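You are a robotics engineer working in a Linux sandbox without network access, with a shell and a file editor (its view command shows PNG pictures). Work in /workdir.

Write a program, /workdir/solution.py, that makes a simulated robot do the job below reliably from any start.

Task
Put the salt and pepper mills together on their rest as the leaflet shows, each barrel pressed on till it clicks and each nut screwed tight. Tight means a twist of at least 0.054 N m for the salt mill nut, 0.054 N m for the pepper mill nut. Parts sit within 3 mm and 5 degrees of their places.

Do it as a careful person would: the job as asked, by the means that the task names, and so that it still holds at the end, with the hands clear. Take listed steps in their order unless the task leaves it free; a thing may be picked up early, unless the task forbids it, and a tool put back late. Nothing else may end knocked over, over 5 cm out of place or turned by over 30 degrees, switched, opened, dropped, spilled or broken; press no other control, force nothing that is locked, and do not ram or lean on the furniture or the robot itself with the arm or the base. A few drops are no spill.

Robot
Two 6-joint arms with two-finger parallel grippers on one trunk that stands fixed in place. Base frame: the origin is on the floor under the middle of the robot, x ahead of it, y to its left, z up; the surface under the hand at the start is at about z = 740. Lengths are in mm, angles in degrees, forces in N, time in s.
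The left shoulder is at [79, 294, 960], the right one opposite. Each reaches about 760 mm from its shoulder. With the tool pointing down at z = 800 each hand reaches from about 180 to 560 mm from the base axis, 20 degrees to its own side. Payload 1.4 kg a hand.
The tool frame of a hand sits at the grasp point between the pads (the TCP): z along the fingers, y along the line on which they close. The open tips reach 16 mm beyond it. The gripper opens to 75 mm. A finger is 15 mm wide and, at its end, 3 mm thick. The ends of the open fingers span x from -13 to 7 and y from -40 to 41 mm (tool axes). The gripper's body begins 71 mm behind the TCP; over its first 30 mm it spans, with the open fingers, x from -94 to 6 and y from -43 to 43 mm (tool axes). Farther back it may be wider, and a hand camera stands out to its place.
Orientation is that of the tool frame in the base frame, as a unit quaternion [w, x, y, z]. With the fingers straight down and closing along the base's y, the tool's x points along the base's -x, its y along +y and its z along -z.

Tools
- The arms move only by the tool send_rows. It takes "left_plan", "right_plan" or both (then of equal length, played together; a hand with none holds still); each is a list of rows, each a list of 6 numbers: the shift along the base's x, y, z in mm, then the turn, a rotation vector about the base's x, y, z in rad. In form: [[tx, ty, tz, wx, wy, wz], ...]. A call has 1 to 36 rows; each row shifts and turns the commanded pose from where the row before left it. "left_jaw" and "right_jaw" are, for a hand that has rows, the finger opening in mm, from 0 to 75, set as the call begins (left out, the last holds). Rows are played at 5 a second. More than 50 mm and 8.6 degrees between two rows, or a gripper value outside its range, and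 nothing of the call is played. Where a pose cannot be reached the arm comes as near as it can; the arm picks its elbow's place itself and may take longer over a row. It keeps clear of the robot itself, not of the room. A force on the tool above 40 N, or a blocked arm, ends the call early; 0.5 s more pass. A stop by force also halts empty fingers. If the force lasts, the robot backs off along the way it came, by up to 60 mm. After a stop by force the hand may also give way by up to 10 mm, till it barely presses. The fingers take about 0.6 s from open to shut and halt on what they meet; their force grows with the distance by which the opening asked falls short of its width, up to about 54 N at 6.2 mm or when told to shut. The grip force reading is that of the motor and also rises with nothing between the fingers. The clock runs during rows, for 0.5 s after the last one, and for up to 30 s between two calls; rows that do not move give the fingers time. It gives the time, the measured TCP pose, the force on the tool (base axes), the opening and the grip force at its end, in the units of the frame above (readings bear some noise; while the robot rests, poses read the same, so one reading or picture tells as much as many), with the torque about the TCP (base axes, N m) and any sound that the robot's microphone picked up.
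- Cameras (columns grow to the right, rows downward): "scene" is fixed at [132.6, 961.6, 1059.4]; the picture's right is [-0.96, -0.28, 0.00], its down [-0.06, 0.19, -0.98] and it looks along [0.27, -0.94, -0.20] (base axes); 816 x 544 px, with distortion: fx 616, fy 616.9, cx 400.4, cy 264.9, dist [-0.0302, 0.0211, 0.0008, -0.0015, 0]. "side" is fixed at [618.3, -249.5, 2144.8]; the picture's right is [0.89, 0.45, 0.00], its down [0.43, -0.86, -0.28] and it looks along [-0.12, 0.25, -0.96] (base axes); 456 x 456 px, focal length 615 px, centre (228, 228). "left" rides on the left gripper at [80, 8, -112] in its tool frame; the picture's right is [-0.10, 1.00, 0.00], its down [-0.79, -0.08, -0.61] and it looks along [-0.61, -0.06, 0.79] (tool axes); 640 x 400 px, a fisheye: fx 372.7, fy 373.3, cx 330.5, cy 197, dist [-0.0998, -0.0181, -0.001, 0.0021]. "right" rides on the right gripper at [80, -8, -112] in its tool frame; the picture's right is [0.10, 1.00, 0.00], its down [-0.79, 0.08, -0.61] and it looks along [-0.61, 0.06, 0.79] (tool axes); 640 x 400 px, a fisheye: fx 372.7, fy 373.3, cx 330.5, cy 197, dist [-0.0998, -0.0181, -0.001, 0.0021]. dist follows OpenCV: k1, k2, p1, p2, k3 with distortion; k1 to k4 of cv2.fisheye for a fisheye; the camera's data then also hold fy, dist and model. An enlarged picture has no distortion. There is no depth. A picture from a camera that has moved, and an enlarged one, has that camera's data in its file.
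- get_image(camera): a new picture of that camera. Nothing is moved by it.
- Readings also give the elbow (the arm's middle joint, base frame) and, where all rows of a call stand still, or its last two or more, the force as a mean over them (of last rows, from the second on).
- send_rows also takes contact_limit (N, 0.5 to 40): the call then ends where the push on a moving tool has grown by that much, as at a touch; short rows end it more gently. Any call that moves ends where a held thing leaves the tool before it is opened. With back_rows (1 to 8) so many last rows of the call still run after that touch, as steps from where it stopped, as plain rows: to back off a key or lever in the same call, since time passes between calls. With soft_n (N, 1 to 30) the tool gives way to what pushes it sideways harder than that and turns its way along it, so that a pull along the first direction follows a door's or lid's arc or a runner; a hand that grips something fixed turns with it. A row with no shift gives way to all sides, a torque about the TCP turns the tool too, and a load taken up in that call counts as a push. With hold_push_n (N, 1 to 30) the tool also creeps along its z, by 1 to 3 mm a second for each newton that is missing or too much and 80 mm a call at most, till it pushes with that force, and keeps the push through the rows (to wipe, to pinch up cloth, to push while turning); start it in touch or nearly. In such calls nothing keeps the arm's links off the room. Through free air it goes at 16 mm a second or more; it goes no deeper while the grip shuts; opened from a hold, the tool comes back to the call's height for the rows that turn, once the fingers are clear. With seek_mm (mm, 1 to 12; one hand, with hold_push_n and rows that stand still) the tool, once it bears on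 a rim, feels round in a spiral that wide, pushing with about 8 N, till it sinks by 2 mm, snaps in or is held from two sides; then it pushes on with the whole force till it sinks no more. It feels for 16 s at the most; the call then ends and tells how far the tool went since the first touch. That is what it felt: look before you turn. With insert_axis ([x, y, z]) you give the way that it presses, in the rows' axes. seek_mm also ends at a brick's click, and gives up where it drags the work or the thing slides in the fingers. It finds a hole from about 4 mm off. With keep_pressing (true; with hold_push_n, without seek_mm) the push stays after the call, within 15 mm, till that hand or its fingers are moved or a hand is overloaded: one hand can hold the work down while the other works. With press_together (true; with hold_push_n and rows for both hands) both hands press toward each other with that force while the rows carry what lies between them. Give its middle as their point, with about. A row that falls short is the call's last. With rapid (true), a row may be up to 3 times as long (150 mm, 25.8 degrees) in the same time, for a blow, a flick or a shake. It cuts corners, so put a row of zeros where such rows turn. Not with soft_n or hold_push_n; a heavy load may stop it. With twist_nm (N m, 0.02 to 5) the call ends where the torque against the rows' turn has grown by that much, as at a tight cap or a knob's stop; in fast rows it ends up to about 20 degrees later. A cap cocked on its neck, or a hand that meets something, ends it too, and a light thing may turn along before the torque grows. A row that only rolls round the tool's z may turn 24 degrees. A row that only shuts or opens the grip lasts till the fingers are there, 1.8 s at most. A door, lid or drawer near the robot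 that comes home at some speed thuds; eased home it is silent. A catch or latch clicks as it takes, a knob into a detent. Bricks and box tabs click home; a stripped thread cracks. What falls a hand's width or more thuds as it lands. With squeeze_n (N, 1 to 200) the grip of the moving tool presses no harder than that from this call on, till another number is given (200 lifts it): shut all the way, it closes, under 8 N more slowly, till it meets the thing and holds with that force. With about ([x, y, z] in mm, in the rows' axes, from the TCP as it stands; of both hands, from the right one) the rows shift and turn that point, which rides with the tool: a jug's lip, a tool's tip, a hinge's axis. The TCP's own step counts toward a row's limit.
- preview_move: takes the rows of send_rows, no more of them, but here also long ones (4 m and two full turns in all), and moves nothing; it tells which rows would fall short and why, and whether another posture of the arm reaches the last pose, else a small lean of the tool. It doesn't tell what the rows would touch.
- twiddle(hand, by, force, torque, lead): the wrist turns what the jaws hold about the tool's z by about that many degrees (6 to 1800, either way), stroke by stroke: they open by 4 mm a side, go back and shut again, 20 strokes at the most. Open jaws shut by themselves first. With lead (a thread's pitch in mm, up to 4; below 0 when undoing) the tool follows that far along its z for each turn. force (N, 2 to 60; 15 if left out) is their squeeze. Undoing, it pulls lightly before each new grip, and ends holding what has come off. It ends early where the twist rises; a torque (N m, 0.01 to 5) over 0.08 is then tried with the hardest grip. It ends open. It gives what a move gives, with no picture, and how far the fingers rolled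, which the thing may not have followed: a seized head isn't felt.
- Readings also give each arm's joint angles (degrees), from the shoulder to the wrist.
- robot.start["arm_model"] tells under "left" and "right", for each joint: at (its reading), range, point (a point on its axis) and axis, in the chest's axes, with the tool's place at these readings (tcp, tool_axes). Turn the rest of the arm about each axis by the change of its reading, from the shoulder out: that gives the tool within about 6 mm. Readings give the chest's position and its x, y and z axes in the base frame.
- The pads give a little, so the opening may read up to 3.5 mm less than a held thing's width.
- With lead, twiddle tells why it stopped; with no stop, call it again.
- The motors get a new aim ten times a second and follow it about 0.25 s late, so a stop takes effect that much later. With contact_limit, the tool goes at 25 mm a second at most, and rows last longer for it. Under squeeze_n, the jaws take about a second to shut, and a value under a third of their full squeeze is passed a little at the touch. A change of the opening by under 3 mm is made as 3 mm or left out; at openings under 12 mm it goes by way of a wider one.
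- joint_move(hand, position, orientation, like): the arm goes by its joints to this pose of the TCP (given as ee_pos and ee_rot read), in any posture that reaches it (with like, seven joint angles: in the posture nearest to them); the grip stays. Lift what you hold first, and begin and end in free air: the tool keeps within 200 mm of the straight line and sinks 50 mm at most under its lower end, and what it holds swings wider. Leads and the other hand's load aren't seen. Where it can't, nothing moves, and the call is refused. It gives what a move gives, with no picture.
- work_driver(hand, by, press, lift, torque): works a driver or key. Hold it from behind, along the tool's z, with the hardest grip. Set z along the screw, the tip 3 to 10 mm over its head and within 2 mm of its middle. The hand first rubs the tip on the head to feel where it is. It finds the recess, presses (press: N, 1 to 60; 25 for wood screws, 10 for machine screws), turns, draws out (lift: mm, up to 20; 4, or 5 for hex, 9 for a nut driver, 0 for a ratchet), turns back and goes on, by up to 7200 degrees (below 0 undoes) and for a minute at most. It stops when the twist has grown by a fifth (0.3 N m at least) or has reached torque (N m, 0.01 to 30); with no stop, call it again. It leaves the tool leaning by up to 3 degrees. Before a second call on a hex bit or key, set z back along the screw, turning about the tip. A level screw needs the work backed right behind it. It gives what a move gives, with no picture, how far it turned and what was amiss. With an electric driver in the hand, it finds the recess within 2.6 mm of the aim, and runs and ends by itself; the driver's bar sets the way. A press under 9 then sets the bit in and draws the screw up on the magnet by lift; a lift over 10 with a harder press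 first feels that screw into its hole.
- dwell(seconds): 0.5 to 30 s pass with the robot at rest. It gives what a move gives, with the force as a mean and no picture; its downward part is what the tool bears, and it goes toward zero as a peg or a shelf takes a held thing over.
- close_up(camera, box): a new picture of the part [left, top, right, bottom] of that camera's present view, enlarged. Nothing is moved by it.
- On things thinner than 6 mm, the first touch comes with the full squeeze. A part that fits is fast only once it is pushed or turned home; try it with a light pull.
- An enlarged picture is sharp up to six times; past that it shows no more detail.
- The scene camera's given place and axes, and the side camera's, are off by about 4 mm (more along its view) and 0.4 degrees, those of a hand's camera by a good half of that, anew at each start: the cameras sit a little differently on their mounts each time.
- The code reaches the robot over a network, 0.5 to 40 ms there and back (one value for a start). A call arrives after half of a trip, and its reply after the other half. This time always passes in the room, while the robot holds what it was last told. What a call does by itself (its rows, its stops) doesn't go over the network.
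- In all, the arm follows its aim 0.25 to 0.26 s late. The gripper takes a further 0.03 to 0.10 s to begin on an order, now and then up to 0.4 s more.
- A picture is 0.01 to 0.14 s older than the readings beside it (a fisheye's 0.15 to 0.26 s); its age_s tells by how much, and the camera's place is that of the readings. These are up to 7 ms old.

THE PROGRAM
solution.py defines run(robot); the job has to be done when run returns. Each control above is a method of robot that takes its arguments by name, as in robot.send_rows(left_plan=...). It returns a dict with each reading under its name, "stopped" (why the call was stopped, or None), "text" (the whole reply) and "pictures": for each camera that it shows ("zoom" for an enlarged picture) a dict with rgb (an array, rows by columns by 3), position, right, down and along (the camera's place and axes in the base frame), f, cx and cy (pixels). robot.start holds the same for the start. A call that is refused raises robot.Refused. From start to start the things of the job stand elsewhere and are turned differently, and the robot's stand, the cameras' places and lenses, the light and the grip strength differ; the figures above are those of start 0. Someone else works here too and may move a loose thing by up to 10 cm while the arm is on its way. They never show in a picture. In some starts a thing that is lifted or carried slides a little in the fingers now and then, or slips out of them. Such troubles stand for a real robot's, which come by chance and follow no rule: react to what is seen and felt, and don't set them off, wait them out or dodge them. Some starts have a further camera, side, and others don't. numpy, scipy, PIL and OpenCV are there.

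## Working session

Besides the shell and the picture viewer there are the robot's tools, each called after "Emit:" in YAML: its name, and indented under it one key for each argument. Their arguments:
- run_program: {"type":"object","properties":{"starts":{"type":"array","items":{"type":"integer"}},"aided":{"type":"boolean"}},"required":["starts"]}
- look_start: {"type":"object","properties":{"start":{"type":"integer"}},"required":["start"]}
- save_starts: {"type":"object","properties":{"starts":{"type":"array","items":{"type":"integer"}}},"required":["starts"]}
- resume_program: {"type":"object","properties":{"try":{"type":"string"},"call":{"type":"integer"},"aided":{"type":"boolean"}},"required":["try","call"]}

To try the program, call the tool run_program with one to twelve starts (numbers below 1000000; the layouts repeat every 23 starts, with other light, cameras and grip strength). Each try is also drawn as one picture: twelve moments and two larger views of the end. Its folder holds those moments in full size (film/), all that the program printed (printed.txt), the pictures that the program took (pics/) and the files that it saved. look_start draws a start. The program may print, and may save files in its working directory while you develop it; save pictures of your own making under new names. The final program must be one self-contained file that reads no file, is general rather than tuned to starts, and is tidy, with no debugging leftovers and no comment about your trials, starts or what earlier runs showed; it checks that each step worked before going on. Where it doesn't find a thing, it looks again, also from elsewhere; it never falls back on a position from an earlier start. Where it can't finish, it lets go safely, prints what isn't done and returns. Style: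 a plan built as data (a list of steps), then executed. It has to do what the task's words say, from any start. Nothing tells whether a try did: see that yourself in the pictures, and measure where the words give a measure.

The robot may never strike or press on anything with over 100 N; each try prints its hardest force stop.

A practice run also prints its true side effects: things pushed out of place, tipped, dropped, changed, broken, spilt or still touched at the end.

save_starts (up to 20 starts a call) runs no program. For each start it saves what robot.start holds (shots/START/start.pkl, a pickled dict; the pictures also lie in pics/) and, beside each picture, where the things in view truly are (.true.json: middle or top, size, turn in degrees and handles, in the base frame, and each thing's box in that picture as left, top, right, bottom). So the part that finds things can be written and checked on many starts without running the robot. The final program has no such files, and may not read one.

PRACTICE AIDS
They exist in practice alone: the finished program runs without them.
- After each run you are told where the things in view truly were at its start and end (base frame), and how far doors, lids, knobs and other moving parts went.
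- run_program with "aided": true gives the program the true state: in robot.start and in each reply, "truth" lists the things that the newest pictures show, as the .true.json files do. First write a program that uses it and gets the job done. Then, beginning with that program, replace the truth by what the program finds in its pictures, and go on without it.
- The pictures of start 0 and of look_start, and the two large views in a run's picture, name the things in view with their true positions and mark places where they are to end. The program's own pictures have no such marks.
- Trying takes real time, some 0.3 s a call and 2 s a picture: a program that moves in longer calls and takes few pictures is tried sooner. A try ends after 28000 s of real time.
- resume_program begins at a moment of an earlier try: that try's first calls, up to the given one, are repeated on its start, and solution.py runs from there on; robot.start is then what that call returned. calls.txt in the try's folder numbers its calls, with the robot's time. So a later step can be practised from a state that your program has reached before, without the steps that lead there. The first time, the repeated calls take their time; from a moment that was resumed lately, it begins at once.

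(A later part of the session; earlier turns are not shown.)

```bash
cd /workdir && cat m/a_geometry.py m/b_shapes.py
```

```text
"""Put the salt and pepper mills together on their rest.

The hand cameras find the parts by fitting edge models to enlarged pictures. The same fits calibrate
the soft arms as they work. The job is a list of steps; each is planned, done and then checked by eye.
Lengths are in mm, forces in N and angles in rad unless a name says otherwise.
"""
import itertools
import re
from collections import Counter, namedtuple
from contextlib import contextmanager, suppress

import cv2
import numpy as np
from scipy.linalg import block_diag
from scipy.ndimage import gaussian_filter1d
from scipy.spatial import ConvexHull, cKDTree
from scipy.spatial.distance import cdist
from scipy.spatial.transform import Rotation

DEG = np.pi / 180
TABLE = 740.0
UP = np.array([0.0, 0.0, 1.0])


class Trouble(Exception):
    """A move or a check did not come out as planned."""


class NoPath(Trouble):
    """An arm has no free way to a pose, and has not moved."""


class Slip(Trouble):
    """A move was ended because the fingers lost their hold."""


class Hopeless(Exception):
    """Trying again would not help."""


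# ---------------------------------------------------------------- rigid motions

def unit(v):
    return v / (np.linalg.norm(v, axis=-1, keepdims=True) + 1e-12)


def wrap(angle, period=2 * np.pi):
    return (angle + period / 2) % period - period / 2


def spin(axis, angle):
    """Poses that turn about a coordinate axis, one for each angle."""
    angle = np.asarray(angle, float)
    i, j = (axis + 1) % 3, (axis + 2) % 3
    out = np.zeros(angle.shape + (4, 4))
    out[..., axis, axis] = out[..., 3, 3] = 1
    out[..., i, i] = out[..., j, j] = np.cos(angle)
    out[..., j, i] = np.sin(angle)
    out[..., i, j] = -np.sin(angle)
    return out


def shift(x=0.0, y=0.0, z=0.0):
    """Poses that shift, one for each set of distances."""
    x, y, z = np.broadcast_arrays(x, y, z)
    out = np.zeros(x.shape + (4, 4)) + np.eye(4)
    out[..., 0, 3], out[..., 1, 3], out[..., 2, 3] = x, y, z
    return out


def pose(position, rotation):
    out = np.eye(4)
    out[:3, :3], out[:3, 3] = rotation, position
    return out


def inverse(T):
    out = np.array(T)
    out[..., :3, :3] = np.swapaxes(T[..., :3, :3], -1, -2)
    out[..., :3, 3] = -np.einsum('...ji,...j->...i', T[..., :3, :3], T[..., :3, 3])
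    return out


def carry(T, points):
    """The points as moved by each pose."""
    return points @ np.swapaxes(T[..., :3, :3], -1, -2) + T[..., None, :3, 3]


def from_twist(x):
    return pose(x[:3], cv2.Rodrigues(np.array(x[3:], float))[0])


def to_twist(T):
    return np.r_[T[:3, 3], Rotation.from_matrix(T[:3, :3]).as_rotvec()]


def adjoint(T):
    """Takes a small twist from the frame T to the frame that T is given in."""
    out = np.zeros((6, 6))
    out[:3, :3] = out[3:, 3:] = T[:3, :3]
    out[:3, 3:] = np.cross(T[:3, 3], T[:3, :3].T).T
    return out


def between(A, B, part):
    """The pose that lies this part of the way from A to B."""
    return A @ from_twist(to_twist(inverse(A) @ B) * part)


def aligned(T, axis):
    """T, turned about its origin by the least angle that puts its z along the axis."""
    turn = np.cross(T[:3, 2], axis)
    turn = unit(turn) * np.arctan2(np.linalg.norm(turn), T[:3, 2] @ axis)
    return pose(T[:3, 3], cv2.Rodrigues(turn)[0] @ T[:3, :3])


def swung(centre, angle):
    """The motions that turn things about the upright line through the centre, one for each angle."""
    return shift(*centre) @ spin(2, angle) @ shift(*-centre)


def tilt(T):
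    return np.arccos(np.clip(T[2, 2], -1, 1))


def heading(T):
    return np.arctan2(T[1, 0], T[0, 0])


def tool_turn(yaw, pitch):
    """The tool pointing down, then leant by pitch toward the direction yaw."""
    return spin(2, yaw) @ spin(1, np.pi - pitch)


# ---------------------------------------------------------------- the arms' build

SIDES = {'left': -1, 'right': 1}
JOINT_LOW = np.array([-148, -88, 2, -88, 2, -118]) * DEG
JOINT_HIGH = np.array([173, 118, 175, 88, 178, 118]) * DEG
STIFFNESS = np.array([80, 80, 80, 11, 10, 10]) * 1000.0
UPPER_ARM, FOREARM, WRIST, HAND = 264.0, np.array([-60.0, 0, 245]), 74.0, np.array([44.0, 0, 166.5])
MASSES = (0, 1.47, 1.0, 0.47, 0.4, 0.6)


def shoulder(side):
    return np.array([60.0, -300.0 * SIDES[side], 960.0])


def links(side, q):
    """The frames of the six joints and of the tool, for each set of joint angles."""
    m = SIDES[side]
    frames = [shift(*shoulder(side)) @ spin(2, m * q[..., 0])]
    frames.append(frames[-1] @ shift(x=20) @ spin(1, q[..., 1]))
    frames.append(frames[-1] @ shift(z=UPPER_ARM) @ spin(1, q[..., 2]))
    frames.append(frames[-1] @ shift(*FOREARM) @ spin(1, q[..., 3]))
    frames.append(frames[-1] @ shift(z=WRIST) @ spin(0, m * (q[..., 4] - np.pi / 2)))
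    frames.append(frames[-1] @ spin(2, m * q[..., 5]))
    frames.append(frames[-1] @ shift(*HAND))
    return frames


def forward(side, q):
    return links(side, q)[-1]


def joint_twists(side, q):
    """One column for each joint: the twist, in base axes about the origin, that a turn of it gives."""
    m = SIDES[side]
    frames = links(side, q)
    axes = np.array([s * F[:3, k] for F, k, s in zip(frames, (2, 1, 1, 1, 0, 2), (m, 1, 1, 1, m, m))])
    return np.r_[np.cross([F[:3, 3] for F in frames[:6]], axes).T, axes.T]


def jacobian(side, q):
    """One column for each joint: the shift of the TCP and the turn of the tool, in base axes."""
    return adjoint(shift(*-forward(side, q)[:3, 3])) @ joint_twists(side, q)


def rises(side, q, point):
    """How fast each joint raises a point of the hand."""
    return (adjoint(shift(*-carry(forward(side, q), point[None])[0])) @ joint_twists(side, q))[2]


def gravity_torques(side, q):
    at = [F[:3, 3] for F in links(side, q)]
    centres = [at[0], (at[1] + at[2]) / 2, (at[2] + at[3]) / 2, 0.3 * at[3] + 0.7 * at[4], at[4],
               carry(forward(side, q), np.array([[-38.0, 0, -100]]))[0]]
    twists = joint_twists(side, q)
    rise = twists[2] + np.cross(twists[3:].T[None], np.array(centres)[:, None])[..., 2]
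    return -9.81e-3 * (np.tril(rise) * np.array(MASSES)[:, None]).sum(0)


def joints_for(side, T):
    """Joint angles for each tool pose, and the room that they leave: below 0 it is out of reach."""
    m = SIDES[side]
    wrist = T[..., :3, 3] - T[..., :3, :3] @ HAND - shoulder(side)
    swing = np.arctan2(wrist[..., 1], wrist[..., 0])
    L = spin(2, -swing) @ T
    nod = np.arctan2(L[..., 0, 2], L[..., 2, 2]) % (2 * np.pi)
    out = np.hypot(wrist[..., 0], wrist[..., 1]) - 20 - WRIST * np.sin(nod)
    high = wrist[..., 2] - WRIST * np.cos(nod)
    length = np.linalg.norm(FOREARM)
    cosine = (out ** 2 + high ** 2 - UPPER_ARM ** 2 - length ** 2) / (2 * UPPER_ARM * length)
    bend = np.arccos(np.clip(cosine, -1, 1))
    q2 = np.arctan2(out, high) - np.arctan2(length * np.sin(bend), UPPER_ARM + length * np.cos(bend))
    q3 = bend + np.arctan2(-FOREARM[0], FOREARM[2])
    q = np.stack([m * swing, q2, q3, nod - q2 - q3, np.pi / 2 - m * np.arcsin(np.clip(L[..., 1, 2], -1, 1)),
                  m * np.arctan2(L[..., 1, 0], L[..., 1, 1])], -1)
    room = np.minimum(q - JOINT_LOW, JOINT_HIGH - q).min(-1)
    return q, np.minimum(room, np.where(cosine < 1, np.minimum(0.6 * (bend - 6 * DEG), 0.3 * bend), -1))
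from a_geometry import *


# ---------------------------------------------------------------- shapes of the things

Edges = namedtuple('Edges', 'points tangents')


def pick_edges(edges, chosen):
    return Edges(edges.points[chosen], edges.tangents[chosen])


def join_edges(parts):
    return Edges(*(np.concatenate(field) for field in zip(*parts)))


def moved_edges(T, edges):
    return Edges(carry(T, edges.points), edges.tangents @ np.swapaxes(T[..., :3, :3], -1, -2))


def polyline(corners, step=1.0):
    """Edge samples along straight lines from corner to corner."""
    parts = []
    for a, b in itertools.pairwise(np.array(corners, float)):
        count = max(1, round(np.linalg.norm(b - a) / step))
        parts.append(Edges(a + (b - a) * ((np.arange(count) + 0.5) / count)[:, None], np.tile(unit(b - a), (count, 1))))
    return join_edges(parts)


def arc(centre, radius, step, start=0.0, sweep=2 * np.pi):
    count = max(3, round(radius * sweep / step))
    a = start + sweep * (np.arange(count) + 0.5) / count
    return Edges(centre + radius * np.c_[np.cos(a), np.sin(a), 0 * a], np.c_[-np.sin(a), np.cos(a), 0 * a])


def grid(*axes):
    return np.stack(np.meshgrid(*axes, indexing='ij'), -1).reshape(-1, len(axes))


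def box_corners(low, high):
    return grid(*zip(low, high)).astype(float)


def box_edges(low, high, eye, step=1.0):
    """The edges of a box that border on a face turned to the eye."""
    parts = []
    for a, b in itertools.combinations(box_corners(low, high), 2):
        shared = a == b
        if shared.sum() == 2 and (shared & np.where(a == low, eye < a, eye > a)).any():
            parts.append(polyline([a, b], step))
    return join_edges(parts)


def evened(edges, eye, centre, step):
    """One sample at the most for each small cell of the view from the eye."""
    cells = np.round(unit(edges.points - eye) * np.linalg.norm(eye - centre) / step) @ [1, 4e3, 16e6]
    return pick_edges(edges, np.sort(np.unique(cells, return_index=True)[1]))


class Hull:
    """The convex hull of some corners."""

    def __init__(self, corners):
        self.corners = np.array(corners, float)
        self.planes = np.unique(np.round(ConvexHull(corners).equations, 4), axis=0)

    def distance(self, points):
        return (points @ self.planes[:, :3].T + self.planes[:, 3]).max(-1)

    def hides(self, eye, points, grow=-0.1):
        slope = (points - eye) @ self.planes[:, :3].T
        slope[np.abs(slope) < 1e-9] = 1e-9
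        cut = (grow - self.planes[:, :3] @ eye - self.planes[:, 3]) / slope
        return np.where(slope < 0, cut, 0).max(1) < np.where(slope > 0, cut, 1).min(1).clip(None, 1)


class Block(Hull):
    """A box with the lines that mark it out in a picture; they repeat every period round its z."""
    round = False
    key_period = None

    def __init__(self, low, high, lines, period):
        super().__init__(box_corners(low, high))
        self.lines, self.period = join_edges(lines), period
        self.centre, self.restings, self.leanings = self.corners.mean(0), [np.eye(4)], []
        self.skin = grid(*(np.linspace(a, b, round((b - a) / 10) + 1) for a, b in zip(low[:2], high[:2])), high[2:])

    def edges(self, eye, key=None):
        return self.lines

    def leans(self, T):
        return False


class Lathe:
    """A turned part, given by its section as (radius, height) corners, counter-clockwise.

    It can lie at rest with its axis at each of the tilts, in degrees; at any other it leans on something.
    A keyed part also has features that repeat every key_period round its axis; key(eye) gives their edges.
    The bands (radius, bottom, top) are the cylinders that the hand has to keep clear of.
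    """
    round = True

    def __init__(self, section, tilts, key=None, key_period=None, bands=None):
        self.section = np.array(section, float)
        self.key, self.key_period = key, key_period
        self.radius, self.height = self.section.max(0)
        self.bands = bands or [(self.radius, 0, self.height)]
        self.corners = box_corners((-self.radius, -self.radius, 0), (self.radius, self.radius, self.height))
        self.centre = self.corners.mean(0)
        self.sides = np.roll(self.section, -1, 0) - self.section
        self.normals = unit(self.sides[:, ::-1] * [1, -1])
        self.sharp = (self.normals * np.roll(self.normals, 1, 0)).sum(1) < 0.85
        self.step = min(1.3, self.radius / 12)
        self.side_of, self.part_of = self._spread(np.linalg.norm(self.sides, axis=1) / self.step)
        self.corner_of, turn = self._spread(self.section[:, 0] * 2 * np.pi / self.step)
        self.angle_of = 2 * np.pi * turn
        self.solid = np.zeros((int(self.height * 10) + 21, int(self.radius * 10) + 11), np.uint8)
        cv2.fillPoly(self.solid, [np.round((self.section + [0, 1]) * 10).astype(np.int32)], 1)
        self.solid = cv2.erode(self.solid, np.ones((3, 3), np.uint8))
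        self.skin = np.concatenate([arc((0, 0, z), radius, 9).points for radius, bottom, top in self.bands
                                    for z in np.linspace(bottom, top, int((top - bottom) / 9) + 2)])
        self.restings = [self._resting(angle * DEG) for angle in tilts]
        self.leanings = list(filter(self.leans, map(self._resting, np.arange(12, 180, 12) * DEG)))

    def leans(self, T):
        return min(abs(tilt(T) - tilt(resting)) for resting in self.restings) * self.height > 4

    def _resting(self, angle):
        lowest = ((self.section - [0, self.height / 2]) @ [-np.sin(angle), np.cos(angle)]).min()
        return shift(z=-lowest) @ spin(1, angle) @ shift(*-self.centre)

    @staticmethod
    def _spread(counts):
        counts = np.ceil(counts).astype(int)
        return np.repeat(np.arange(len(counts)), counts), np.concatenate([(np.arange(n) + 0.5) / max(n, 1) for n in counts])

    def hides(self, eye, points):
        ray = unit(eye - points)
        a = np.maximum((ray[:, :2] ** 2).sum(1), 1e-6)
        b = (ray[:, :2] * points[:, :2]).sum(1) / a
        half = np.sqrt(np.maximum(b ** 2 - ((points[:, :2] ** 2).sum(1) - self.radius ** 2) / a, 0))
        ends = np.sort((np.array([0, self.height]) - points[:, 2:]) / (ray[:, 2:] + 1e-9), axis=1)
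        first, last = np.maximum(np.maximum(-b - half, ends[:, 0]), 0.5), np.minimum(-b + half, ends[:, 1])
        X = points[:, None] + ray[:, None] * (first[:, None] + (last - first)[:, None] * np.linspace(0, 1, 24) ** 1.5)[..., None]
        rows = np.clip(X[..., 2] * 10 + 10.5, 0, self.solid.shape[0] - 1).astype(int)
        columns = np.minimum(np.hypot(X[..., 0], X[..., 1]) * 10 + 0.5, self.solid.shape[1] - 1).astype(int)
        return (last > first) & self.solid[rows, columns].any(1)

    def turned_edges(self, eye):
        """The outline and the creases of the turned body, hidden or not."""
        out, bearing = np.hypot(eye[0], eye[1]), np.arctan2(eye[1], eye[0])
        at = self.section[self.side_of] + self.sides[self.side_of] * self.part_of[:, None]
        normal = self.normals[self.side_of]
        cosine = (at[:, 0] * normal[:, 0] - normal[:, 1] * (eye[2] - at[:, 1])) / (normal[:, 0] * out + 1e-9)
        grazed = (np.abs(cosine) < 1) & (normal[:, 0] > 0)
        along = unit(self.sides[self.side_of[grazed]])
        parts = []
        for sign in (1, -1):
            a = bearing + sign * np.arccos(cosine[grazed])
            parts.append(Edges(*(np.c_[v[:, 0] * np.cos(a), v[:, 0] * np.sin(a), v[:, 1]] for v in (at[grazed], along))))
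        at = self.section[self.corner_of]
        to_eye = np.c_[out * np.cos(self.angle_of - bearing) - at[:, 0], eye[2] - at[:, 1]]
        after, before = ((to_eye * self.normals[self.corner_of - k]).sum(1) > 0 for k in (0, 1))
        shown = (after != before) | (self.sharp[self.corner_of] & after)
        at, a = at[shown], self.angle_of[shown]
        parts.append(Edges(np.c_[at[:, 0] * np.cos(a), at[:, 0] * np.sin(a), at[:, 1]], np.c_[-np.sin(a), np.cos(a), 0 * a]))
        return join_edges(parts)

    def edges(self, eye, key=None):
        edges = self.turned_edges(eye)
        return evened(pick_edges(edges, ~self.hides(eye, edges.points)), eye, self.centre, self.step)

    def wall(self, eye):
        """Samples on the outer wall of the lowest band where it is turned to the eye, and how squarely it faces it."""
        at = self.section[self.side_of] + self.sides[self.side_of] * self.part_of[:, None]
        normal, (_, bottom, top) = self.normals[self.side_of], self.bands[0]
        chosen = (normal[:, 0] > 0.9) & (np.abs(at[:, 1] - (bottom + top) / 2) < 0.36 * (top - bottom))
        facing = unit([np.hypot(*eye[:2]), eye[2]] - at[chosen].mean(0)) @ normal[chosen].mean(0)
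        arcs = [arc((0, 0, z), radius, radius / 5, np.arctan2(eye[1], eye[0]) - 0.9, 1.8) for radius, z in at[chosen]]
        return join_edges(arcs), max(facing, 0)

    def key_edges(self, eye, angle):
        turns = spin(2, angle + np.arange(0, 2 * np.pi - 0.01, self.key_period))
        return join_edges([moved_edges(T, self.key(self, eye @ T[:3, :3])) for T in turns])

    def distance(self, points):
        out, best = np.hypot(points[..., 0], points[..., 1]), np.inf
        for radius, bottom, top in self.bands:
            a, b = out - radius, np.maximum(bottom - points[..., 2], points[..., 2] - top)
            best = np.minimum(best, np.hypot(np.maximum(a, 0), np.maximum(b, 0)) + np.minimum(np.maximum(a, b), 0))
        return best


class Shaft(Lathe):
    """The shaft: turned at both ends, with a square bar between them."""

    def edges(self, eye, key=None):
        edges = super().edges(eye)
        if key is None:
            return edges
        z = edges.points[:, 2]
        return join_edges([pick_edges(edges, (z < BAR_BOTTOM - 0.1) | (z > BAR_TOP + 0.1)), self.key_edges(eye, key)])


def slot_edges(shape, eye):
    """The walls of a slot in the foot's spigot, and the side of the bridge below it."""
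    parts = [polyline([(BRIDGE, -10, BRIDGE_TOP), (BRIDGE, 10, BRIDGE_TOP)], 1.0)]
    for y in (-SLOT / 2, SLOT / 2):
        parts.append(polyline([(18, y, 28), (21.3, y, 28)], 0.4))
        if eye[1] * y < y * y:
            parts.append(polyline([(17, y, 20), (22.3, y, 20)], 0.8))
        for x in (17, 22.3):
            if eye[1] * y < y * y or (eye[0] > x) == (x > 20):
                parts.append(polyline([(x, y, 20), (x, y, 27)], 0.8))
    edges = join_edges(parts)
    return pick_edges(edges, ~shape.hides(eye, edges.points + 6 * unit(eye - edges.points)))


def lug_edges(shape, eye):
    """The edges of a lug, but for those that cannot be told from the ring's outline."""
    edges = box_edges((16.9, -LUG / 2, LUG_BOTTOM), (LUG_OUT, LUG / 2, LUG_TOP), eye, 0.5)
    off_axis = np.abs(np.cross(unit((edges.points - eye) * [1, 1, 0]), edges.points)[:, 2])
    return pick_edges(edges, ~shape.hides(eye, edges.points) & (np.abs(off_axis - shape.radius) > 1.4))


def square_hole_edges(shape, eye):
    return polyline([(SQUARE / 2, -SQUARE / 2, 36), (SQUARE / 2, SQUARE / 2, 36)], 0.4)


def bar_edges(shape, eye):
    a = BAR / 2
    edges = join_edges([polyline([(a, a, BAR_BOTTOM), (a, a, BAR_TOP)], 1.1), polyline([(a, -a, BAR_TOP), (a, a, BAR_TOP)], 1.1)])
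    return pick_edges(edges, np.full(len(edges.points), eye[0] > a or eye[1] > a))


def rounded_rectangle(a, b, z, radius):
    lines = []
    for k, (x, y) in enumerate(((1, 1), (-1, 1), (-1, -1), (1, -1))):
        lines.append(arc((x * (a - radius), y * (b - radius), z), radius, 2.0, k * np.pi / 2, np.pi / 2))
        ends = [(x * a, radius - b, z), (x * a, b - radius, z)] if x == y else [(radius - a, y * b, z), (a - radius, y * b, z)]
        lines.append(polyline(ends, 2.0))
    return lines


def rest_lines():
    """The rest's outline, its two recesses and the dot beside each."""
    circles = [arc((x + dx, y, 20), radius, 2.0) for x in (-50, 50) for dx, y, radius in ((0, 9.5, 28.15), (-28, -36, 8))]
    return rounded_rectangle(100, 52, 20, 12.4) + circles


def finger_lines():
    """The outline of the open fingertips as the hand's camera sees it."""
    corners = (((5.2, 37.5, 12.7), (-6.6, 37.5, 11.7), (-27.1, 37.5, -15.7)),
               ((5.55, 40.23, 13.5), (5.9, 41.83, 3.3), (6.5, 44.37, -13.7)), ((5.2, 37.7, 12.7), (5.2, 38.9, 12.7)))
    return [polyline(np.array(line) * (1, sign, 1), step) for sign in (-1, 1) for line, step in zip(corners, (1, 1, 0.2))]


SLOT, LUG, LUG_BOTTOM, LUG_TOP, LUG_OUT, SQUARE = 6.8, 5.8, 5.2, 11.3, 21.5, 6.4
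BRIDGE, BRIDGE_TOP, BAR, BAR_BOTTOM, BAR_TOP = 8.6, 4.0, 5.85, 25.5, 138.0
SHAPES = {
    'rest': Block((-100, -52, 0), (100, 52, 20), rest_lines(), 2 * np.pi),
    'holder': Block((-62, -26, 0), (62, 26, 18), rounded_rectangle(62, 26, 18, 5), np.pi),
    'fingers': Block((-28, -45, -16), (7, 45, 16), finger_lines(), 2 * np.pi),
    'foot': Lathe([(3.2, 0), (26.2, 0), (27, 0.8), (27, 20), (22.5, 20), (22.5, 27), (21.5, 28), (18.25, 28), (17.25, 27),
                   (17.25, 16), (13, 16), (13, 4), (4.3, 4), (3.2, 3)], (0, 90, 180), slot_edges, np.pi, [(27, 0, 20), (22.5, 20, 28)]),
    'shaft': Shaft([(0, 0), (2.2, 0), (3, 0.8), (3, 3.6), (11.4, 3.6), (11.4, 8), (6.35, BAR_BOTTOM), (3.6, BAR_BOTTOM), (3.6, BAR_TOP),
                    (2.4, BAR_TOP), (2.4, 149.3), (1.7, 150), (0, 150)], (0, 93.5), bar_edges, np.pi / 2, [(11.4, 4, 26), (4.2, 0, 150)]),
    'ring': Lathe([(13, 0), (16.2, 0), (17, 0.8), (17, 22), (10.5, 22), (10.5, 14), (12.3, 0.8)], (0, 90, 180), lug_edges, np.pi,
                  [(17, 0, 22), (LUG_OUT, LUG_BOTTOM, LUG_TOP)]),
    'sleeve': Lathe([(5.5, 0), (7.5, 0), (7.5, 22), (5.5, 22), (4.5, 21), (4.5, 1)], (0, 90)),
    'barrel': Lathe([(23.8, 0), (27, 0), (27, 12), (25.8, 20), (24, 28), (22.9, 36), (22.2, 44), (22.05, 52), (22.5, 60),
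                     (23.4, 68), (24.8, 76), (25.5, 81), (25, 84), (16, 84), (16, 60), (17.3, 10), (23.8, 10)], (0, 91.2, 180),
                    bands=[(27, 0, 24), (24, 24, 72), (25.5, 72, 84)]),
    'collar': Lathe([(6, 0), (14.2, 0), (15, 0.8), (15, 7), (21, 7), (21, 10), (12, 10), (12, 18), (11, 19), (4.5, 19),
                     (4.5, 1.5)], (0, 90, 180), bands=[(21, 0, 10), (12, 10, 19)]),
    'head': Lathe([(0, 0), (24, 0), (25.2, 3), (25.7, 7), (25.9, 12), (26, 17), (25.35, 22), (23.9, 26), (21.55, 29),
                   (18.8, 32), (11, 34.7), (6, 35.7), (0, 36)], (0, 92, 110, 180), square_hole_edges, np.pi / 2),
    'nut': Lathe([(0, 4), (4.1, 0), (7.3, 0), (7.3, 3), (9.8, 5), (9.8, 15), (7, 18), (0, 18)], (0, 82, 180)),
}

# How each part is handled. seat: its height over the floor of the recess. entries: the heights above the seat at which
# it enters another thing closely. slides: the height at which it may be let go. sits: the height under which it is then seen
# to be on. grips: the heights on the part at which it is taken from its top and from its bottom. width: its width there.
Handling = namedtuple('Handling', 'seat entries slides sits grips width')
PARTS = {
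    'foot': Handling(0, [(7, 'rest')], 3, 2.4, (17.5, 6), 54),
    'shaft': Handling(0.7, [(12, 'foot')], 2.5, 2.4, (72, 72), 6),
    'ring': Handling(16, [(12, 'foot')], 4.3, 2.4, (20.5, 2), 34),
    'sleeve': Handling(27.5, [(124, 'shaft')], 35, 2.4, (15, 7), 15),
    'barrel': Handling(20, [(8, 'foot')], 9.5, 9.5, (46, 46), 46),
    'collar': Handling(97, [(54, 'shaft'), (7, 'barrel')], 3.5, 2.4, (20, -1.5), 28),
    'head': Handling(107, [(44, 'shaft')], 5, 2.4, (14, 12), 52),
    'nut': Handling(143, [(8, 'head')], 5.9, 7.3, (12, 8), 19.6),
}
HOVER, RECESS, SHAFT_TIP = 40, 7, 151
```

```bash
cd /workdir && cat m/c_vision.py m/e_arm.py
```

```text
from b_shapes import *


# ---------------------------------------------------------------- pictures and model fitting

FINGER_HULLS = [Hull([(x, y, z) for x, z, thick in outline for y in (0, thick)]) for outline in (
    ((5.5, 15, 2.8), (-6.5, 14, 2.8), (6.5, -14, 7), (-27, -14, 5)),
    ((6.5, -14, 7), (-27, -14, 5), (6, -55, 24), (6, -71, 24), (-70, -58, 20), (-70, -71, 24)),
    ((-62, -51, 22), (-62, -71, 24), (-94, -57, 24), (-94, -71, 24)))]
PALM_HULL = Hull(box_corners((-94, -45, -101), (6, 45, -70)))
Fit = namedtuple('Fit', 'pose support points backing surprise information pull')


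def hand_hides(eye, points, opening, grow):
    """Which points the hand hides from the eye, all in tool axes."""
    hidden = PALM_HULL.hides(eye, points, grow)
    for mirror, hull in itertools.product(([1, 1, 1], [1, -1, 1]), FINGER_HULLS):
        hidden |= hull.hides(eye * mirror - [0, opening / 2, 0], points * mirror - [0, opening / 2, 0], grow)
    return hidden


def thinned(edges, count):
    return pick_edges(edges, np.linspace(0, len(edges.points) - 1, count).astype(int))


def sample(image, pixels):
    flat = pixels.reshape(-1, 2).astype(np.float32)
    grid = np.resize(flat, (len(flat) // 1024 + 1, 1024, 2))
    values = cv2.remap(image, grid, None, cv2.INTER_LINEAR, borderMode=cv2.BORDER_REPLICATE)
    return values.reshape(-1, image.shape[2])[:len(flat)].reshape(pixels.shape[:-1] + (-1,))


class View:
    """An enlarged picture, with its edges as a field of doubled angles at several scales."""

    def __init__(self, picture):
        self.rgb = picture['rgb']
        self.f, self.centre = picture['f'], np.array([picture['cx'], picture['cy']]) - 0.5
        self.size = np.array(self.rgb.shape[1::-1])
        self.image = cv2.GaussianBlur((self.rgb.astype(np.float32) / 255 + 0.01) ** 0.7, (0, 0), 0.8)
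        gx, gy = (cv2.Sobel(self.image, -1, *order, scale=1 / 8) for order in ((1, 0), (0, 1)))
        doubled = np.dstack([(gx * gx - gy * gy).sum(2), 2 * (gx * gy).sum(2)])
        power = np.hypot(doubled[..., 0], doubled[..., 1])
        self.floor = max(0.009, 3.5 * np.sqrt(np.percentile(power[::4, ::4], 35)))
        self.contrast = np.sqrt(power)
        crest = cv2.Canny((gx * 8000).astype(np.int16), (gy * 8000).astype(np.int16), 16, 16, L2gradient=True) > 0
        self.fields = {'crest': doubled * (crest / (power + self.floor ** 2))[..., None].astype(np.float32)}

    def field(self, level):
        if level not in self.fields:
            pooled = cv2.resize(self.fields['crest'], None, fx=0.5 ** level, fy=0.5 ** level, interpolation=cv2.INTER_AREA)
            pooled = cv2.GaussianBlur(pooled, (0, 0), 0.9) * np.float32(2.4 * 2 ** level)
            self.fields[level] = pooled / np.maximum(np.hypot(pooled[..., :1], pooled[..., 1:]), 1)
        return self.fields[level]

    def project(self, points):
        return points[..., :2] / np.maximum(points[..., 2:], 1) * self.f + self.centre

    def rays(self, pixels):
        return np.concatenate([(pixels - self.centre) / self.f, np.ones(pixels.shape[:-1] + (1,))], -1)

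    def holds(self, pixels, margin=4):
        return ((pixels > margin) & (pixels < self.size - 1 - margin)).all(-1)

    def agreement(self, edges, level):
        """How well the picture bears out each edge sample (camera axes), from 0 to 1, and its pixel."""
        P, T = edges
        pixels = self.project(P)
        tx, ty = T[..., 0] * P[..., 2] - P[..., 0] * T[..., 2], T[..., 1] * P[..., 2] - P[..., 1] * T[..., 2]
        seen = sample(self.field(level), (pixels + 0.5) * 0.5 ** level - 0.5)
        along = np.maximum((seen[..., 0] * (ty * ty - tx * tx) - seen[..., 1] * 2 * tx * ty) / (tx * tx + ty * ty + 1e-9), 0)
        return along ** 2 / (np.hypot(seen[..., 0], seen[..., 1]) + 1e-3), pixels

    def relief(self, edges):
        """How much a short piece round each edge sample stands out, from 0 to 1, and its stroke in the picture."""
        piece = self.project(edges.points[..., None, :] + edges.tangents[..., None, :] * np.linspace(-0.9, 0.9, 4)[:, None])
        stroke = piece[..., -1, :] - piece[..., 0, :]
        a, b = (sample(self.image, piece + unit(stroke)[..., None, ::-1] * [side, -side]).mean(-2) for side in (1.3, -1.3))
        contrast = np.linalg.norm(a - b, axis=-1) / (np.linalg.norm(a + b, axis=-1) / 2 + 0.3)
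        return contrast / (contrast + 0.08), stroke

    def match(self, edges, reach):
        """The nearest edge across each sample: its weight, its offset in pixels, and the sample's plane."""
        P, T = edges
        pixels, plane = self.project(P), unit(np.cross(T, P))
        normal = unit(plane[:, :2])
        tangent = normal[:, ::-1] * [1, -1]
        offsets = np.arange(-int(reach) - 3, int(reach) + 4)
        strip = sample(self.image, pixels[:, None, None] + offsets[:, None, None] * normal[:, None, None]
                       + np.array([-1.5, 0, 1.5])[:, None] * tangent[:, None, None])
        across = ((strip[:, 2:] - strip[:, :-2]).mean(2) ** 2).sum(-1) / 4
        along = ((strip[:, 1:-1, 2] - strip[:, 1:-1, 0]) ** 2).sum(-1) / 9
        quality = across / (across + self.floor ** 2 + 6 * along)
        slope = np.sqrt(across)
        peak = (slope[:, 1:-1] >= slope[:, :-2]) & (slope[:, 1:-1] > slope[:, 2:])
        merit = peak * quality[:, 1:-1] * slope[:, 1:-1] ** 0.3 * np.exp(-0.5 * (offsets[2:-2] / (0.6 * reach)) ** 2)
        i, j = np.arange(len(P)), merit.argmax(1)
        a, b, c = slope[i, j], slope[i, j + 1], slope[i, j + 2]
        offset = offsets[j + 2] + np.clip(0.5 * (a - c) / np.minimum(a - 2 * b + c, -1e-9), -0.5, 0.5)
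        return (merit[i, j] > 0) * quality[i, j + 1] * self.holds(pixels), offset, plane


def normal_motion(view, T, edges, plane):
    """Pixels that each edge sample (in the thing's axes) moves across itself for a twist of the thing."""
    pixels_a_mm = view.f / carry(T, edges.points)[:, 2] / np.linalg.norm(plane[:, :2], axis=1)
    own = plane @ T[:3, :3]
    return np.c_[own, np.cross(edges.points, own)] * pixels_a_mm[:, None]


def twisted(T, twists):
    out = shift(*twists[:, :3].T)
    out[:, :3, :3] = Rotation.from_rotvec(twists[:, 3:]).as_matrix()
    return T @ out


def best_apart(places, scores, gap, count):
    """Indices of the best scores whose places keep at least the gap between them."""
    chosen, free = [], np.ones(len(scores), bool)
    while free.any() and len(chosen) < count:
        chosen.append(np.where(free, scores, -np.inf).argmax())
        free &= np.abs(places - places[chosen[-1]]).max(1) > gap
    return chosen


def search(view, T, root, edges):
    """Likely poses within a Gaussian prior about T; the columns of root are its axes."""
    seen = moved_edges(T, edges)
    motion = normal_motion(view, T, edges, unit(np.cross(seen.tangents, seen.points))) @ root
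    _, spread, axes = np.linalg.svd(motion / np.sqrt(len(motion)), full_matrices=False)
    spread, basis = np.maximum(spread, 1e-3), root @ axes.T
    level = 1
    while level < 5 and np.prod(2 * np.floor(3.5 * spread / 2 ** level) + 1) > 4000:
        level += 1
    places, reach = np.zeros((1, 6)), 3.5 * spread
    for level in range(level, 0, -1):
        steps = np.minimum(np.floor(reach / 2 ** level), 20)
        places = (places[:, None] + grid(*(np.arange(-n, n + 1) * 2 ** level for n in steps))).reshape(-1, 6)
        odds = ((places / spread) ** 2).sum(1)
        places, odds = places[odds < 20], odds[odds < 20]
        agreement, pixels = view.agreement(moved_edges(twisted(T, places / spread @ basis.T), thinned(edges, 100)), level)
        scores = (agreement * view.holds(pixels)).mean(1) - 0.008 * odds
        places = places[best_apart(places, scores, 1.5 * 2 ** level, 5 if level > 1 else 3)]
        reach = np.minimum(3.5 * spread, 2 ** (level - 1))
    return twisted(T, places / spread @ basis.T)


def refine(view, T, prior, root, edges_at):
    """Gauss-Newton on the edges from the pose T, held to the Gaussian prior."""
    for step, reach in enumerate((4, 4, 3, 2.5, 2, 2)):
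        if step in (0, 3):
            edges = edges_at(T)
        if len(edges.points) < 12:
            return None
        weight, offset, plane = view.match(moved_edges(T, edges), reach)
        motion = normal_motion(view, T, edges, plane)
        backing = weight / (1 + (offset / 1.2) ** 4)
        weight = weight / (1 + (2.5 * offset / reach) ** 2) ** 2 / 0.7 ** 2
        information = motion.T @ (motion * weight[:, None])
        off = to_twist(inverse(prior) @ T)
        pull = motion.T @ (weight * offset) + information @ off
        sigmas = np.linalg.solve(root.T @ information @ root + np.eye(6), root.T @ pull)
        T = prior @ from_twist(root @ sigmas)
    return Fit(T, backing.mean(), edges.points, backing, sigmas @ sigmas, information, pull)


def fit(view, prior, covariance, edges_at):
    """The best pose of a thing in camera axes, given a prior and its visible edges for any pose."""
    values, vectors = np.linalg.eigh(covariance)
    root = vectors * np.sqrt(np.maximum(values, 1e-12))
    edges = edges_at(prior)
    if len(edges.points) < 12:
        return None
    fits = [refine(view, T, prior, root, edges_at) for T in search(view, prior, root, edges)]
    return max(filter(None, fits), key=lambda found: found.support - 0.008 * found.surprise, default=None)


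class Template:
    """A shape's edges from every direction, to try many poses at once."""

    def __init__(self, shape):
        self.shape = shape
        angles = np.arange(0, 181, 5) * DEG if shape.round else [0.0]
        views = [thinned(shape.edges(shape.centre + 400 * np.array([np.sin(a), 0, np.cos(a)])), 120) for a in angles]
        self.edges = Edges(*(np.array(field, np.float32) for field in zip(*views)))

    def scores(self, view, open_view, poses, level, every):
        """The mean agreement for each pose in camera axes; what the picture cannot show counts a little."""
        which = np.zeros(len(poses), int)
        if self.shape.round:
            eye = unit(inverse(poses)[:, :3, 3] - self.shape.centre)
            which = np.round(np.arccos(eye[:, 2]) / (5 * DEG)).astype(int)
            poses = poses @ spin(2, np.arctan2(eye[:, 1], eye[:, 0]))
        edges = Edges(*(field[:, every // 2::every][which] for field in self.edges))
        agreement, pixels = view.agreement(moved_edges(poses.astype(np.float32), edges), level)
        cells = np.clip(pixels / 8, 0, np.array(open_view.shape[::-1]) - 1).astype(int)
        return np.where(view.holds(pixels) & open_view[cells[..., 1], cells[..., 0]], agreement, 0.15).mean(1)


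def detect(view, camera, open_view, template, resting, spots, floor, count):
    """The best (score, pose) for a shape that lies on the table as resting says.

    spots(step) gives the places to try and floor(places) their heights; open_view marks the 8 px cells that show the table.
    """
    shape, from_base = template.shape, inverse(camera)
    size = np.ptp(shape.corners, axis=0)
    period = shape.period if not shape.round else 2 * np.pi * (abs(resting[2, 2]) < 0.999)
    anywhere = spots(20)
    if not len(anywhere):
        return []
    pixels_a_mm = view.f / np.percentile(carry(from_base, np.c_[anywhere, np.full(len(anywhere), TABLE)])[:, 2], 30)
    level = int(np.clip(np.log2(pixels_a_mm * np.sort(size)[1] / 6), 1, 4))
    step = 1.2 * 2 ** level / pixels_a_mm
    turns = max(1, round(period * size.max() / 2.5 / step))
    turn_step = period / turns
    places = spots(step)
    places = np.c_[np.repeat(places, turns, 0), np.tile(np.arange(turns) * turn_step, len(places))]

    def poses(at):
        return shift(at[:, 0], at[:, 1], floor(at)) @ spin(2, at[:, 2]) @ resting

    def rate(at, level, every):
        return np.concatenate([template.scores(view, open_view, from_base @ poses(part), level, every)
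                               for part in np.array_split(at, len(at) // 8000 + 1)])

    if not len(places):
        return []
    places = places[np.argsort(-rate(places, level, 6))[:1500]]
    places = places[best_apart(places / [step, step, turn_step + 1e-9], rate(places, level, 2), 1.5, 6 * count)]
    around = grid([-1, 0, 1], [-1, 0, 1], [-1, 0, 1] if period else [0])
    for _ in range(level + 1):
        step, turn_step, level = step / 2, turn_step / 2, max(level - 1, 1)
        trials = places[:, None] + around * [step, step, turn_step]
        scores = rate(trials.reshape(-1, 3), level, 1).reshape(len(places), -1)
        places, scores = trials[np.arange(len(places)), scores.argmax(1)], scores.max(1)
    return [(scores[i], poses(places)[i]) for i in best_apart(places[:, :2], scores, size.min() / 2, count)]
from d_belief import *


# ---------------------------------------------------------------- one arm: its moves and its pictures

GRIP_POINT = np.array([-1.0, 0, 8])
WIDE_BOX = [180, 0, 480, 300]


def parking(side):
    return shift(250, -370 * SIDES[side], 990) @ tool_turn(0, 0)


def joint_path(side, corners):
    """How far along a path through these joint angles each of them lies, and a function that gives the angles at any distance."""
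    dense = np.concatenate([np.linspace(a, b, 12, endpoint=False) for a, b in itertools.pairwise(corners)] + [corners[-1:]])
    T = forward(side, dense)
    moves = np.linalg.norm(np.diff(T[:, :3, 3], axis=0), axis=1)
    turns = Rotation.from_matrix(T[1:, :3, :3] @ np.swapaxes(T[:-1, :3, :3], 1, 2)).magnitude()
    along = np.r_[0, np.cumsum(np.maximum(moves, 330 * np.maximum(turns, np.abs(np.diff(dense, axis=0)).max(1))) + 1e-6)]
    return along[::12], lambda marks: np.transpose([np.interp(marks, along, joint) for joint in dense.T])


def crowded_ends(length, count):
    """Distances from 0 to the length that lie closest together at both ends."""
    return length * (1 - np.cos(np.linspace(0, np.pi, count))) / 2


def paced(side, corners, pace):
    """Rows of joint angles along a path through the corners. They keep to the pace at each corner, and change it gently."""
    along, angles_at = joint_path(side, corners)
    marks = crowded_ends(along[-1], 150)
    limits = np.r_[0, np.interp(marks[1:-1], along, np.broadcast_to(pace, len(along))), 0]
    speeds = np.sqrt((limits ** 2 + 0.65 * np.max(pace) * np.abs(marks[:, None] - marks)).min(1))
    times = np.r_[0, np.cumsum(2 * np.diff(marks) / (speeds[1:] + speeds[:-1]))]
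    return angles_at(np.interp(np.linspace(0, times[-1], max(3, int(times[-1]) + 2))[1:], times, marks))


class Arm:
    """An arm is sent to its aim (joint angles) plus a trim, which makes up for its sag and friction.

    Its stations are the poses that it will take, which the other arm has to keep clear of.
    """

    def __init__(self, robot, belief, side):
        self.robot, self.side, self.reply, self.other = robot, side, robot.start, None
        self.hand = Hand(belief, side, joint_readings(side, robot.start))
        self.aim, self.trim, self.sent = self.hand.q, np.zeros(6), forward(side, self.hand.q)
        self.lens = robot.start['pictures'][side]
        self.eye = carry(inverse(self.sent), self.lens['position'][None])
        mount = pose(self.eye[0], camera_mount(side)[:3, :3])
        self.camera = Frame(belief, self.hand, mount, spread(2.3, 2.3, 2.3, 0.3, 0.3, 0.3))
        self.held, self.jaw, self.clicked = None, 75.0, False
        self.stations, self.parked = [parking(side)], False

    @property
    def opening(self):
        return self.reply[f'{self.side}_opening']

    @property
    def wrench(self):
        force = self.reply.get(f'{self.side}_mean force', self.reply[f'{self.side}_force'])
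        return np.r_[force, 1000 * np.array(self.reply[f'{self.side}_moment'])]

    @contextmanager
    def stationed(self, poses):
        self.stations = poses
        try:
            yield
        finally:
            self.stations = [parking(self.side)]

    def read(self, reply):
        """Takes in the readings of an arm that was at rest, or was stopped."""
        self.reply, q = reply, joint_readings(self.side, reply)
        if np.abs(q - self.hand.q).max() > 0.04 * DEG:
            self.hand.follow([q])

    def play(self, path, jaw=None, **options):
        """Plays joint angles, one row each, and takes in the readings."""
        if jaw is not None:
            self.jaw = options[f'{self.side}_jaw'] = float(np.clip(jaw, 0, 75))
        for part in np.array_split(np.array(path), (len(path) + 35) // 36):
            poses = [self.sent, *forward(self.side, part + self.trim)]
            rows = [step_between(a, b).round(6).tolist() for a, b in itertools.pairwise(poses)]
            self.reply = self.robot.send_rows(**{f'{self.side}_plan': rows}, **options)
            self.aim, self.sent, self.parked = part[-1], poses[-1], False
            self.clicked |= bool(re.search('heard.*(click|snap)', self.reply['text']))
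            self.other.read(self.reply)
            if self.reply['stopped'] or 'out of reach' in self.reply['text']:
                self.fell_short()
            else:
                self.hand.follow(part - part[-1] + joint_readings(self.side, self.reply))

    def fell_short(self):
        """After a move that ended early, the pose that is read becomes the commanded one. Only a small shortfall is no trouble."""
        side, reply = self.side, self.reply
        self.read(reply)
        short = step_between(self.sent, forward(side, self.hand.q))
        self.aim, self.trim, self.sent = self.hand.q, np.zeros(6), forward(side, self.hand.q)
        if reply['stopped']:
            raise (Slip if 'left the tool' in reply['stopped'] else Trouble)(f"the {side} arm was stopped: {reply['stopped']}")
        position, orientation, like = (np.array(reply[f'{side}_{name}']).tolist() for name in ('ee_pos', 'ee_rot', 'joint angles'))
        with suppress(self.robot.Refused):
            self.read(self.robot.joint_move(hand=side, position=position, orientation=orientation, like=like))
        if np.linalg.norm(short[:3]) > 8 or np.linalg.norm(short[3:]) > 4 * DEG:
            raise Trouble(f'a pose was out of the reach of the {side} arm')

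    def hold(self, rows, **options):
        self.play([self.aim] * rows, **options)

    def open(self, jaw):
        for _ in range(3):
            with suppress(Slip):
                self.hold(3, jaw=jaw)
            if self.opening > self.jaw - 5:
                return
        raise Trouble(f'the fingers of the {self.side} hand do not open')

    def relax(self, still=0, **options):
        """Takes the push off the hand where it is."""
        self.move([self.hand.q], 20, still, **options)

    def shut(self, squeeze):
        self.relax(4, jaw=0, squeeze_n=squeeze)
        for _ in range(3):
            if self.reply[f'{self.side}_grip_force'] < 3:
                self.hold(2)

    def has(self, part):
        """Whether the fingers are as far apart as they are round this part."""
        return max(PARTS[part.kind].width - 8, 2.5) < self.opening < 2 * max(part.shape.bands)[0] + 2

    def rebase(self, part=0.8, wanted=None):
        """Trims by a part of the lag behind the aim, or behind the wanted angles; the next move makes up for it."""
        trim = np.clip(self.trim + part * ((self.aim if wanted is None else wanted) - self.hand.q), -4 * DEG, 4 * DEG)
        self.trim, self.aim = trim, self.aim + self.trim - trim

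    def drop_trim(self):
        self.aim, self.trim = self.aim + self.trim, np.zeros(6)

    def reaches(self, T):
        return self.hand.readings_for(T)[1] > 2 * DEG

    def joints(self, T, push=0.0, point=GRIP_POINT):
        """The joint angles to ask for so that the hand has the pose while it pushes straight down at the point."""
        q, room = self.hand.readings_for(T)
        if room < 0:
            raise Trouble(f'a pose is beyond the reach of the {self.side} arm')
        return q - push * rises(self.side, q, point) / STIFFNESS if push else q

    def move(self, corners, pace=32, still=2, **options):
        """Goes through the corners. Pictures are a little late, so the last rows stand still."""
        self.play([*paced(self.side, np.array([self.aim, *corners]), pace), *[corners[-1]] * still], **options)

    def glide(self, T, pace=12, **options):
        """Moves the hand along a straight line."""
        start = self.hand.pose
        count = int(np.linalg.norm(T[:3, 3] - start[:3, 3]) / 15) + 1
        self.move([self.joints(between(start, T, (k + 1) / count)) for k in range(count)], pace, 1, **options)

    def miss(self, T, point=GRIP_POINT):
        """How far a point of the hand is from where the pose would put it."""
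        return (carry(self.hand.pose, point[None]) - carry(T, point[None]))[0]

    def settle(self, T, point=GRIP_POINT, tolerance=1.1):
        """Works the hand onto a pose in free air, against the friction of its joints. It gives up where it rests on something."""
        for _ in range(5):
            if np.linalg.norm(self.miss(T, point)) < tolerance or self.wrench[2] > 4:
                return
            self.rebase()
            self.play([self.joints(T)])

    def picture(self, points=None):
        """An enlarged picture that holds the points, or a wide one. An outstretched arm is slow to come to rest."""
        if self.hand.q[2] < 36 * DEG:
            self.hold(2)
        box = WIDE_BOX
        if points is not None:
            seen = carry(inverse(self.camera.pose), points)
            flat = np.clip(seen[:, :2] / np.maximum(seen[:, 2:], 10), (-0.9, -0.6), (0.9, 0.4))
            half = max(0.55 * np.ptp(flat, axis=0).max(), 50 / max(seen[:, 2].mean(), 100), 0.15)
            middle = (flat.min(0) + flat.max(0)) / 2
            middle[1] = max(middle[1], half - 0.62)
            lens = self.lens
            K = np.array([[lens['f'], 0, lens['cx']], [0, lens['fy'], lens['cy']], [0, 0, 1]])
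            corners = cv2.fisheye.distortPoints((middle + half * grid([-1, 1], [-1, 1]))[None], K, lens['dist'])[0]
            box = [corners[:2, 0].mean(), corners[::2, 1].mean(), corners[2:, 0].mean(), corners[1::2, 1].mean()]
            box = np.clip(np.round(box), 0, [640, 400] * 2).astype(int).tolist()
        for _ in range(2):
            picture = self.robot.close_up(camera=self.side, box=box)['pictures']['zoom']
            if np.linalg.norm(carry(forward(self.side, self.hand.q), self.eye) - picture['position']) < 2:
                break
            self.hold(2)
        return View(picture)
```

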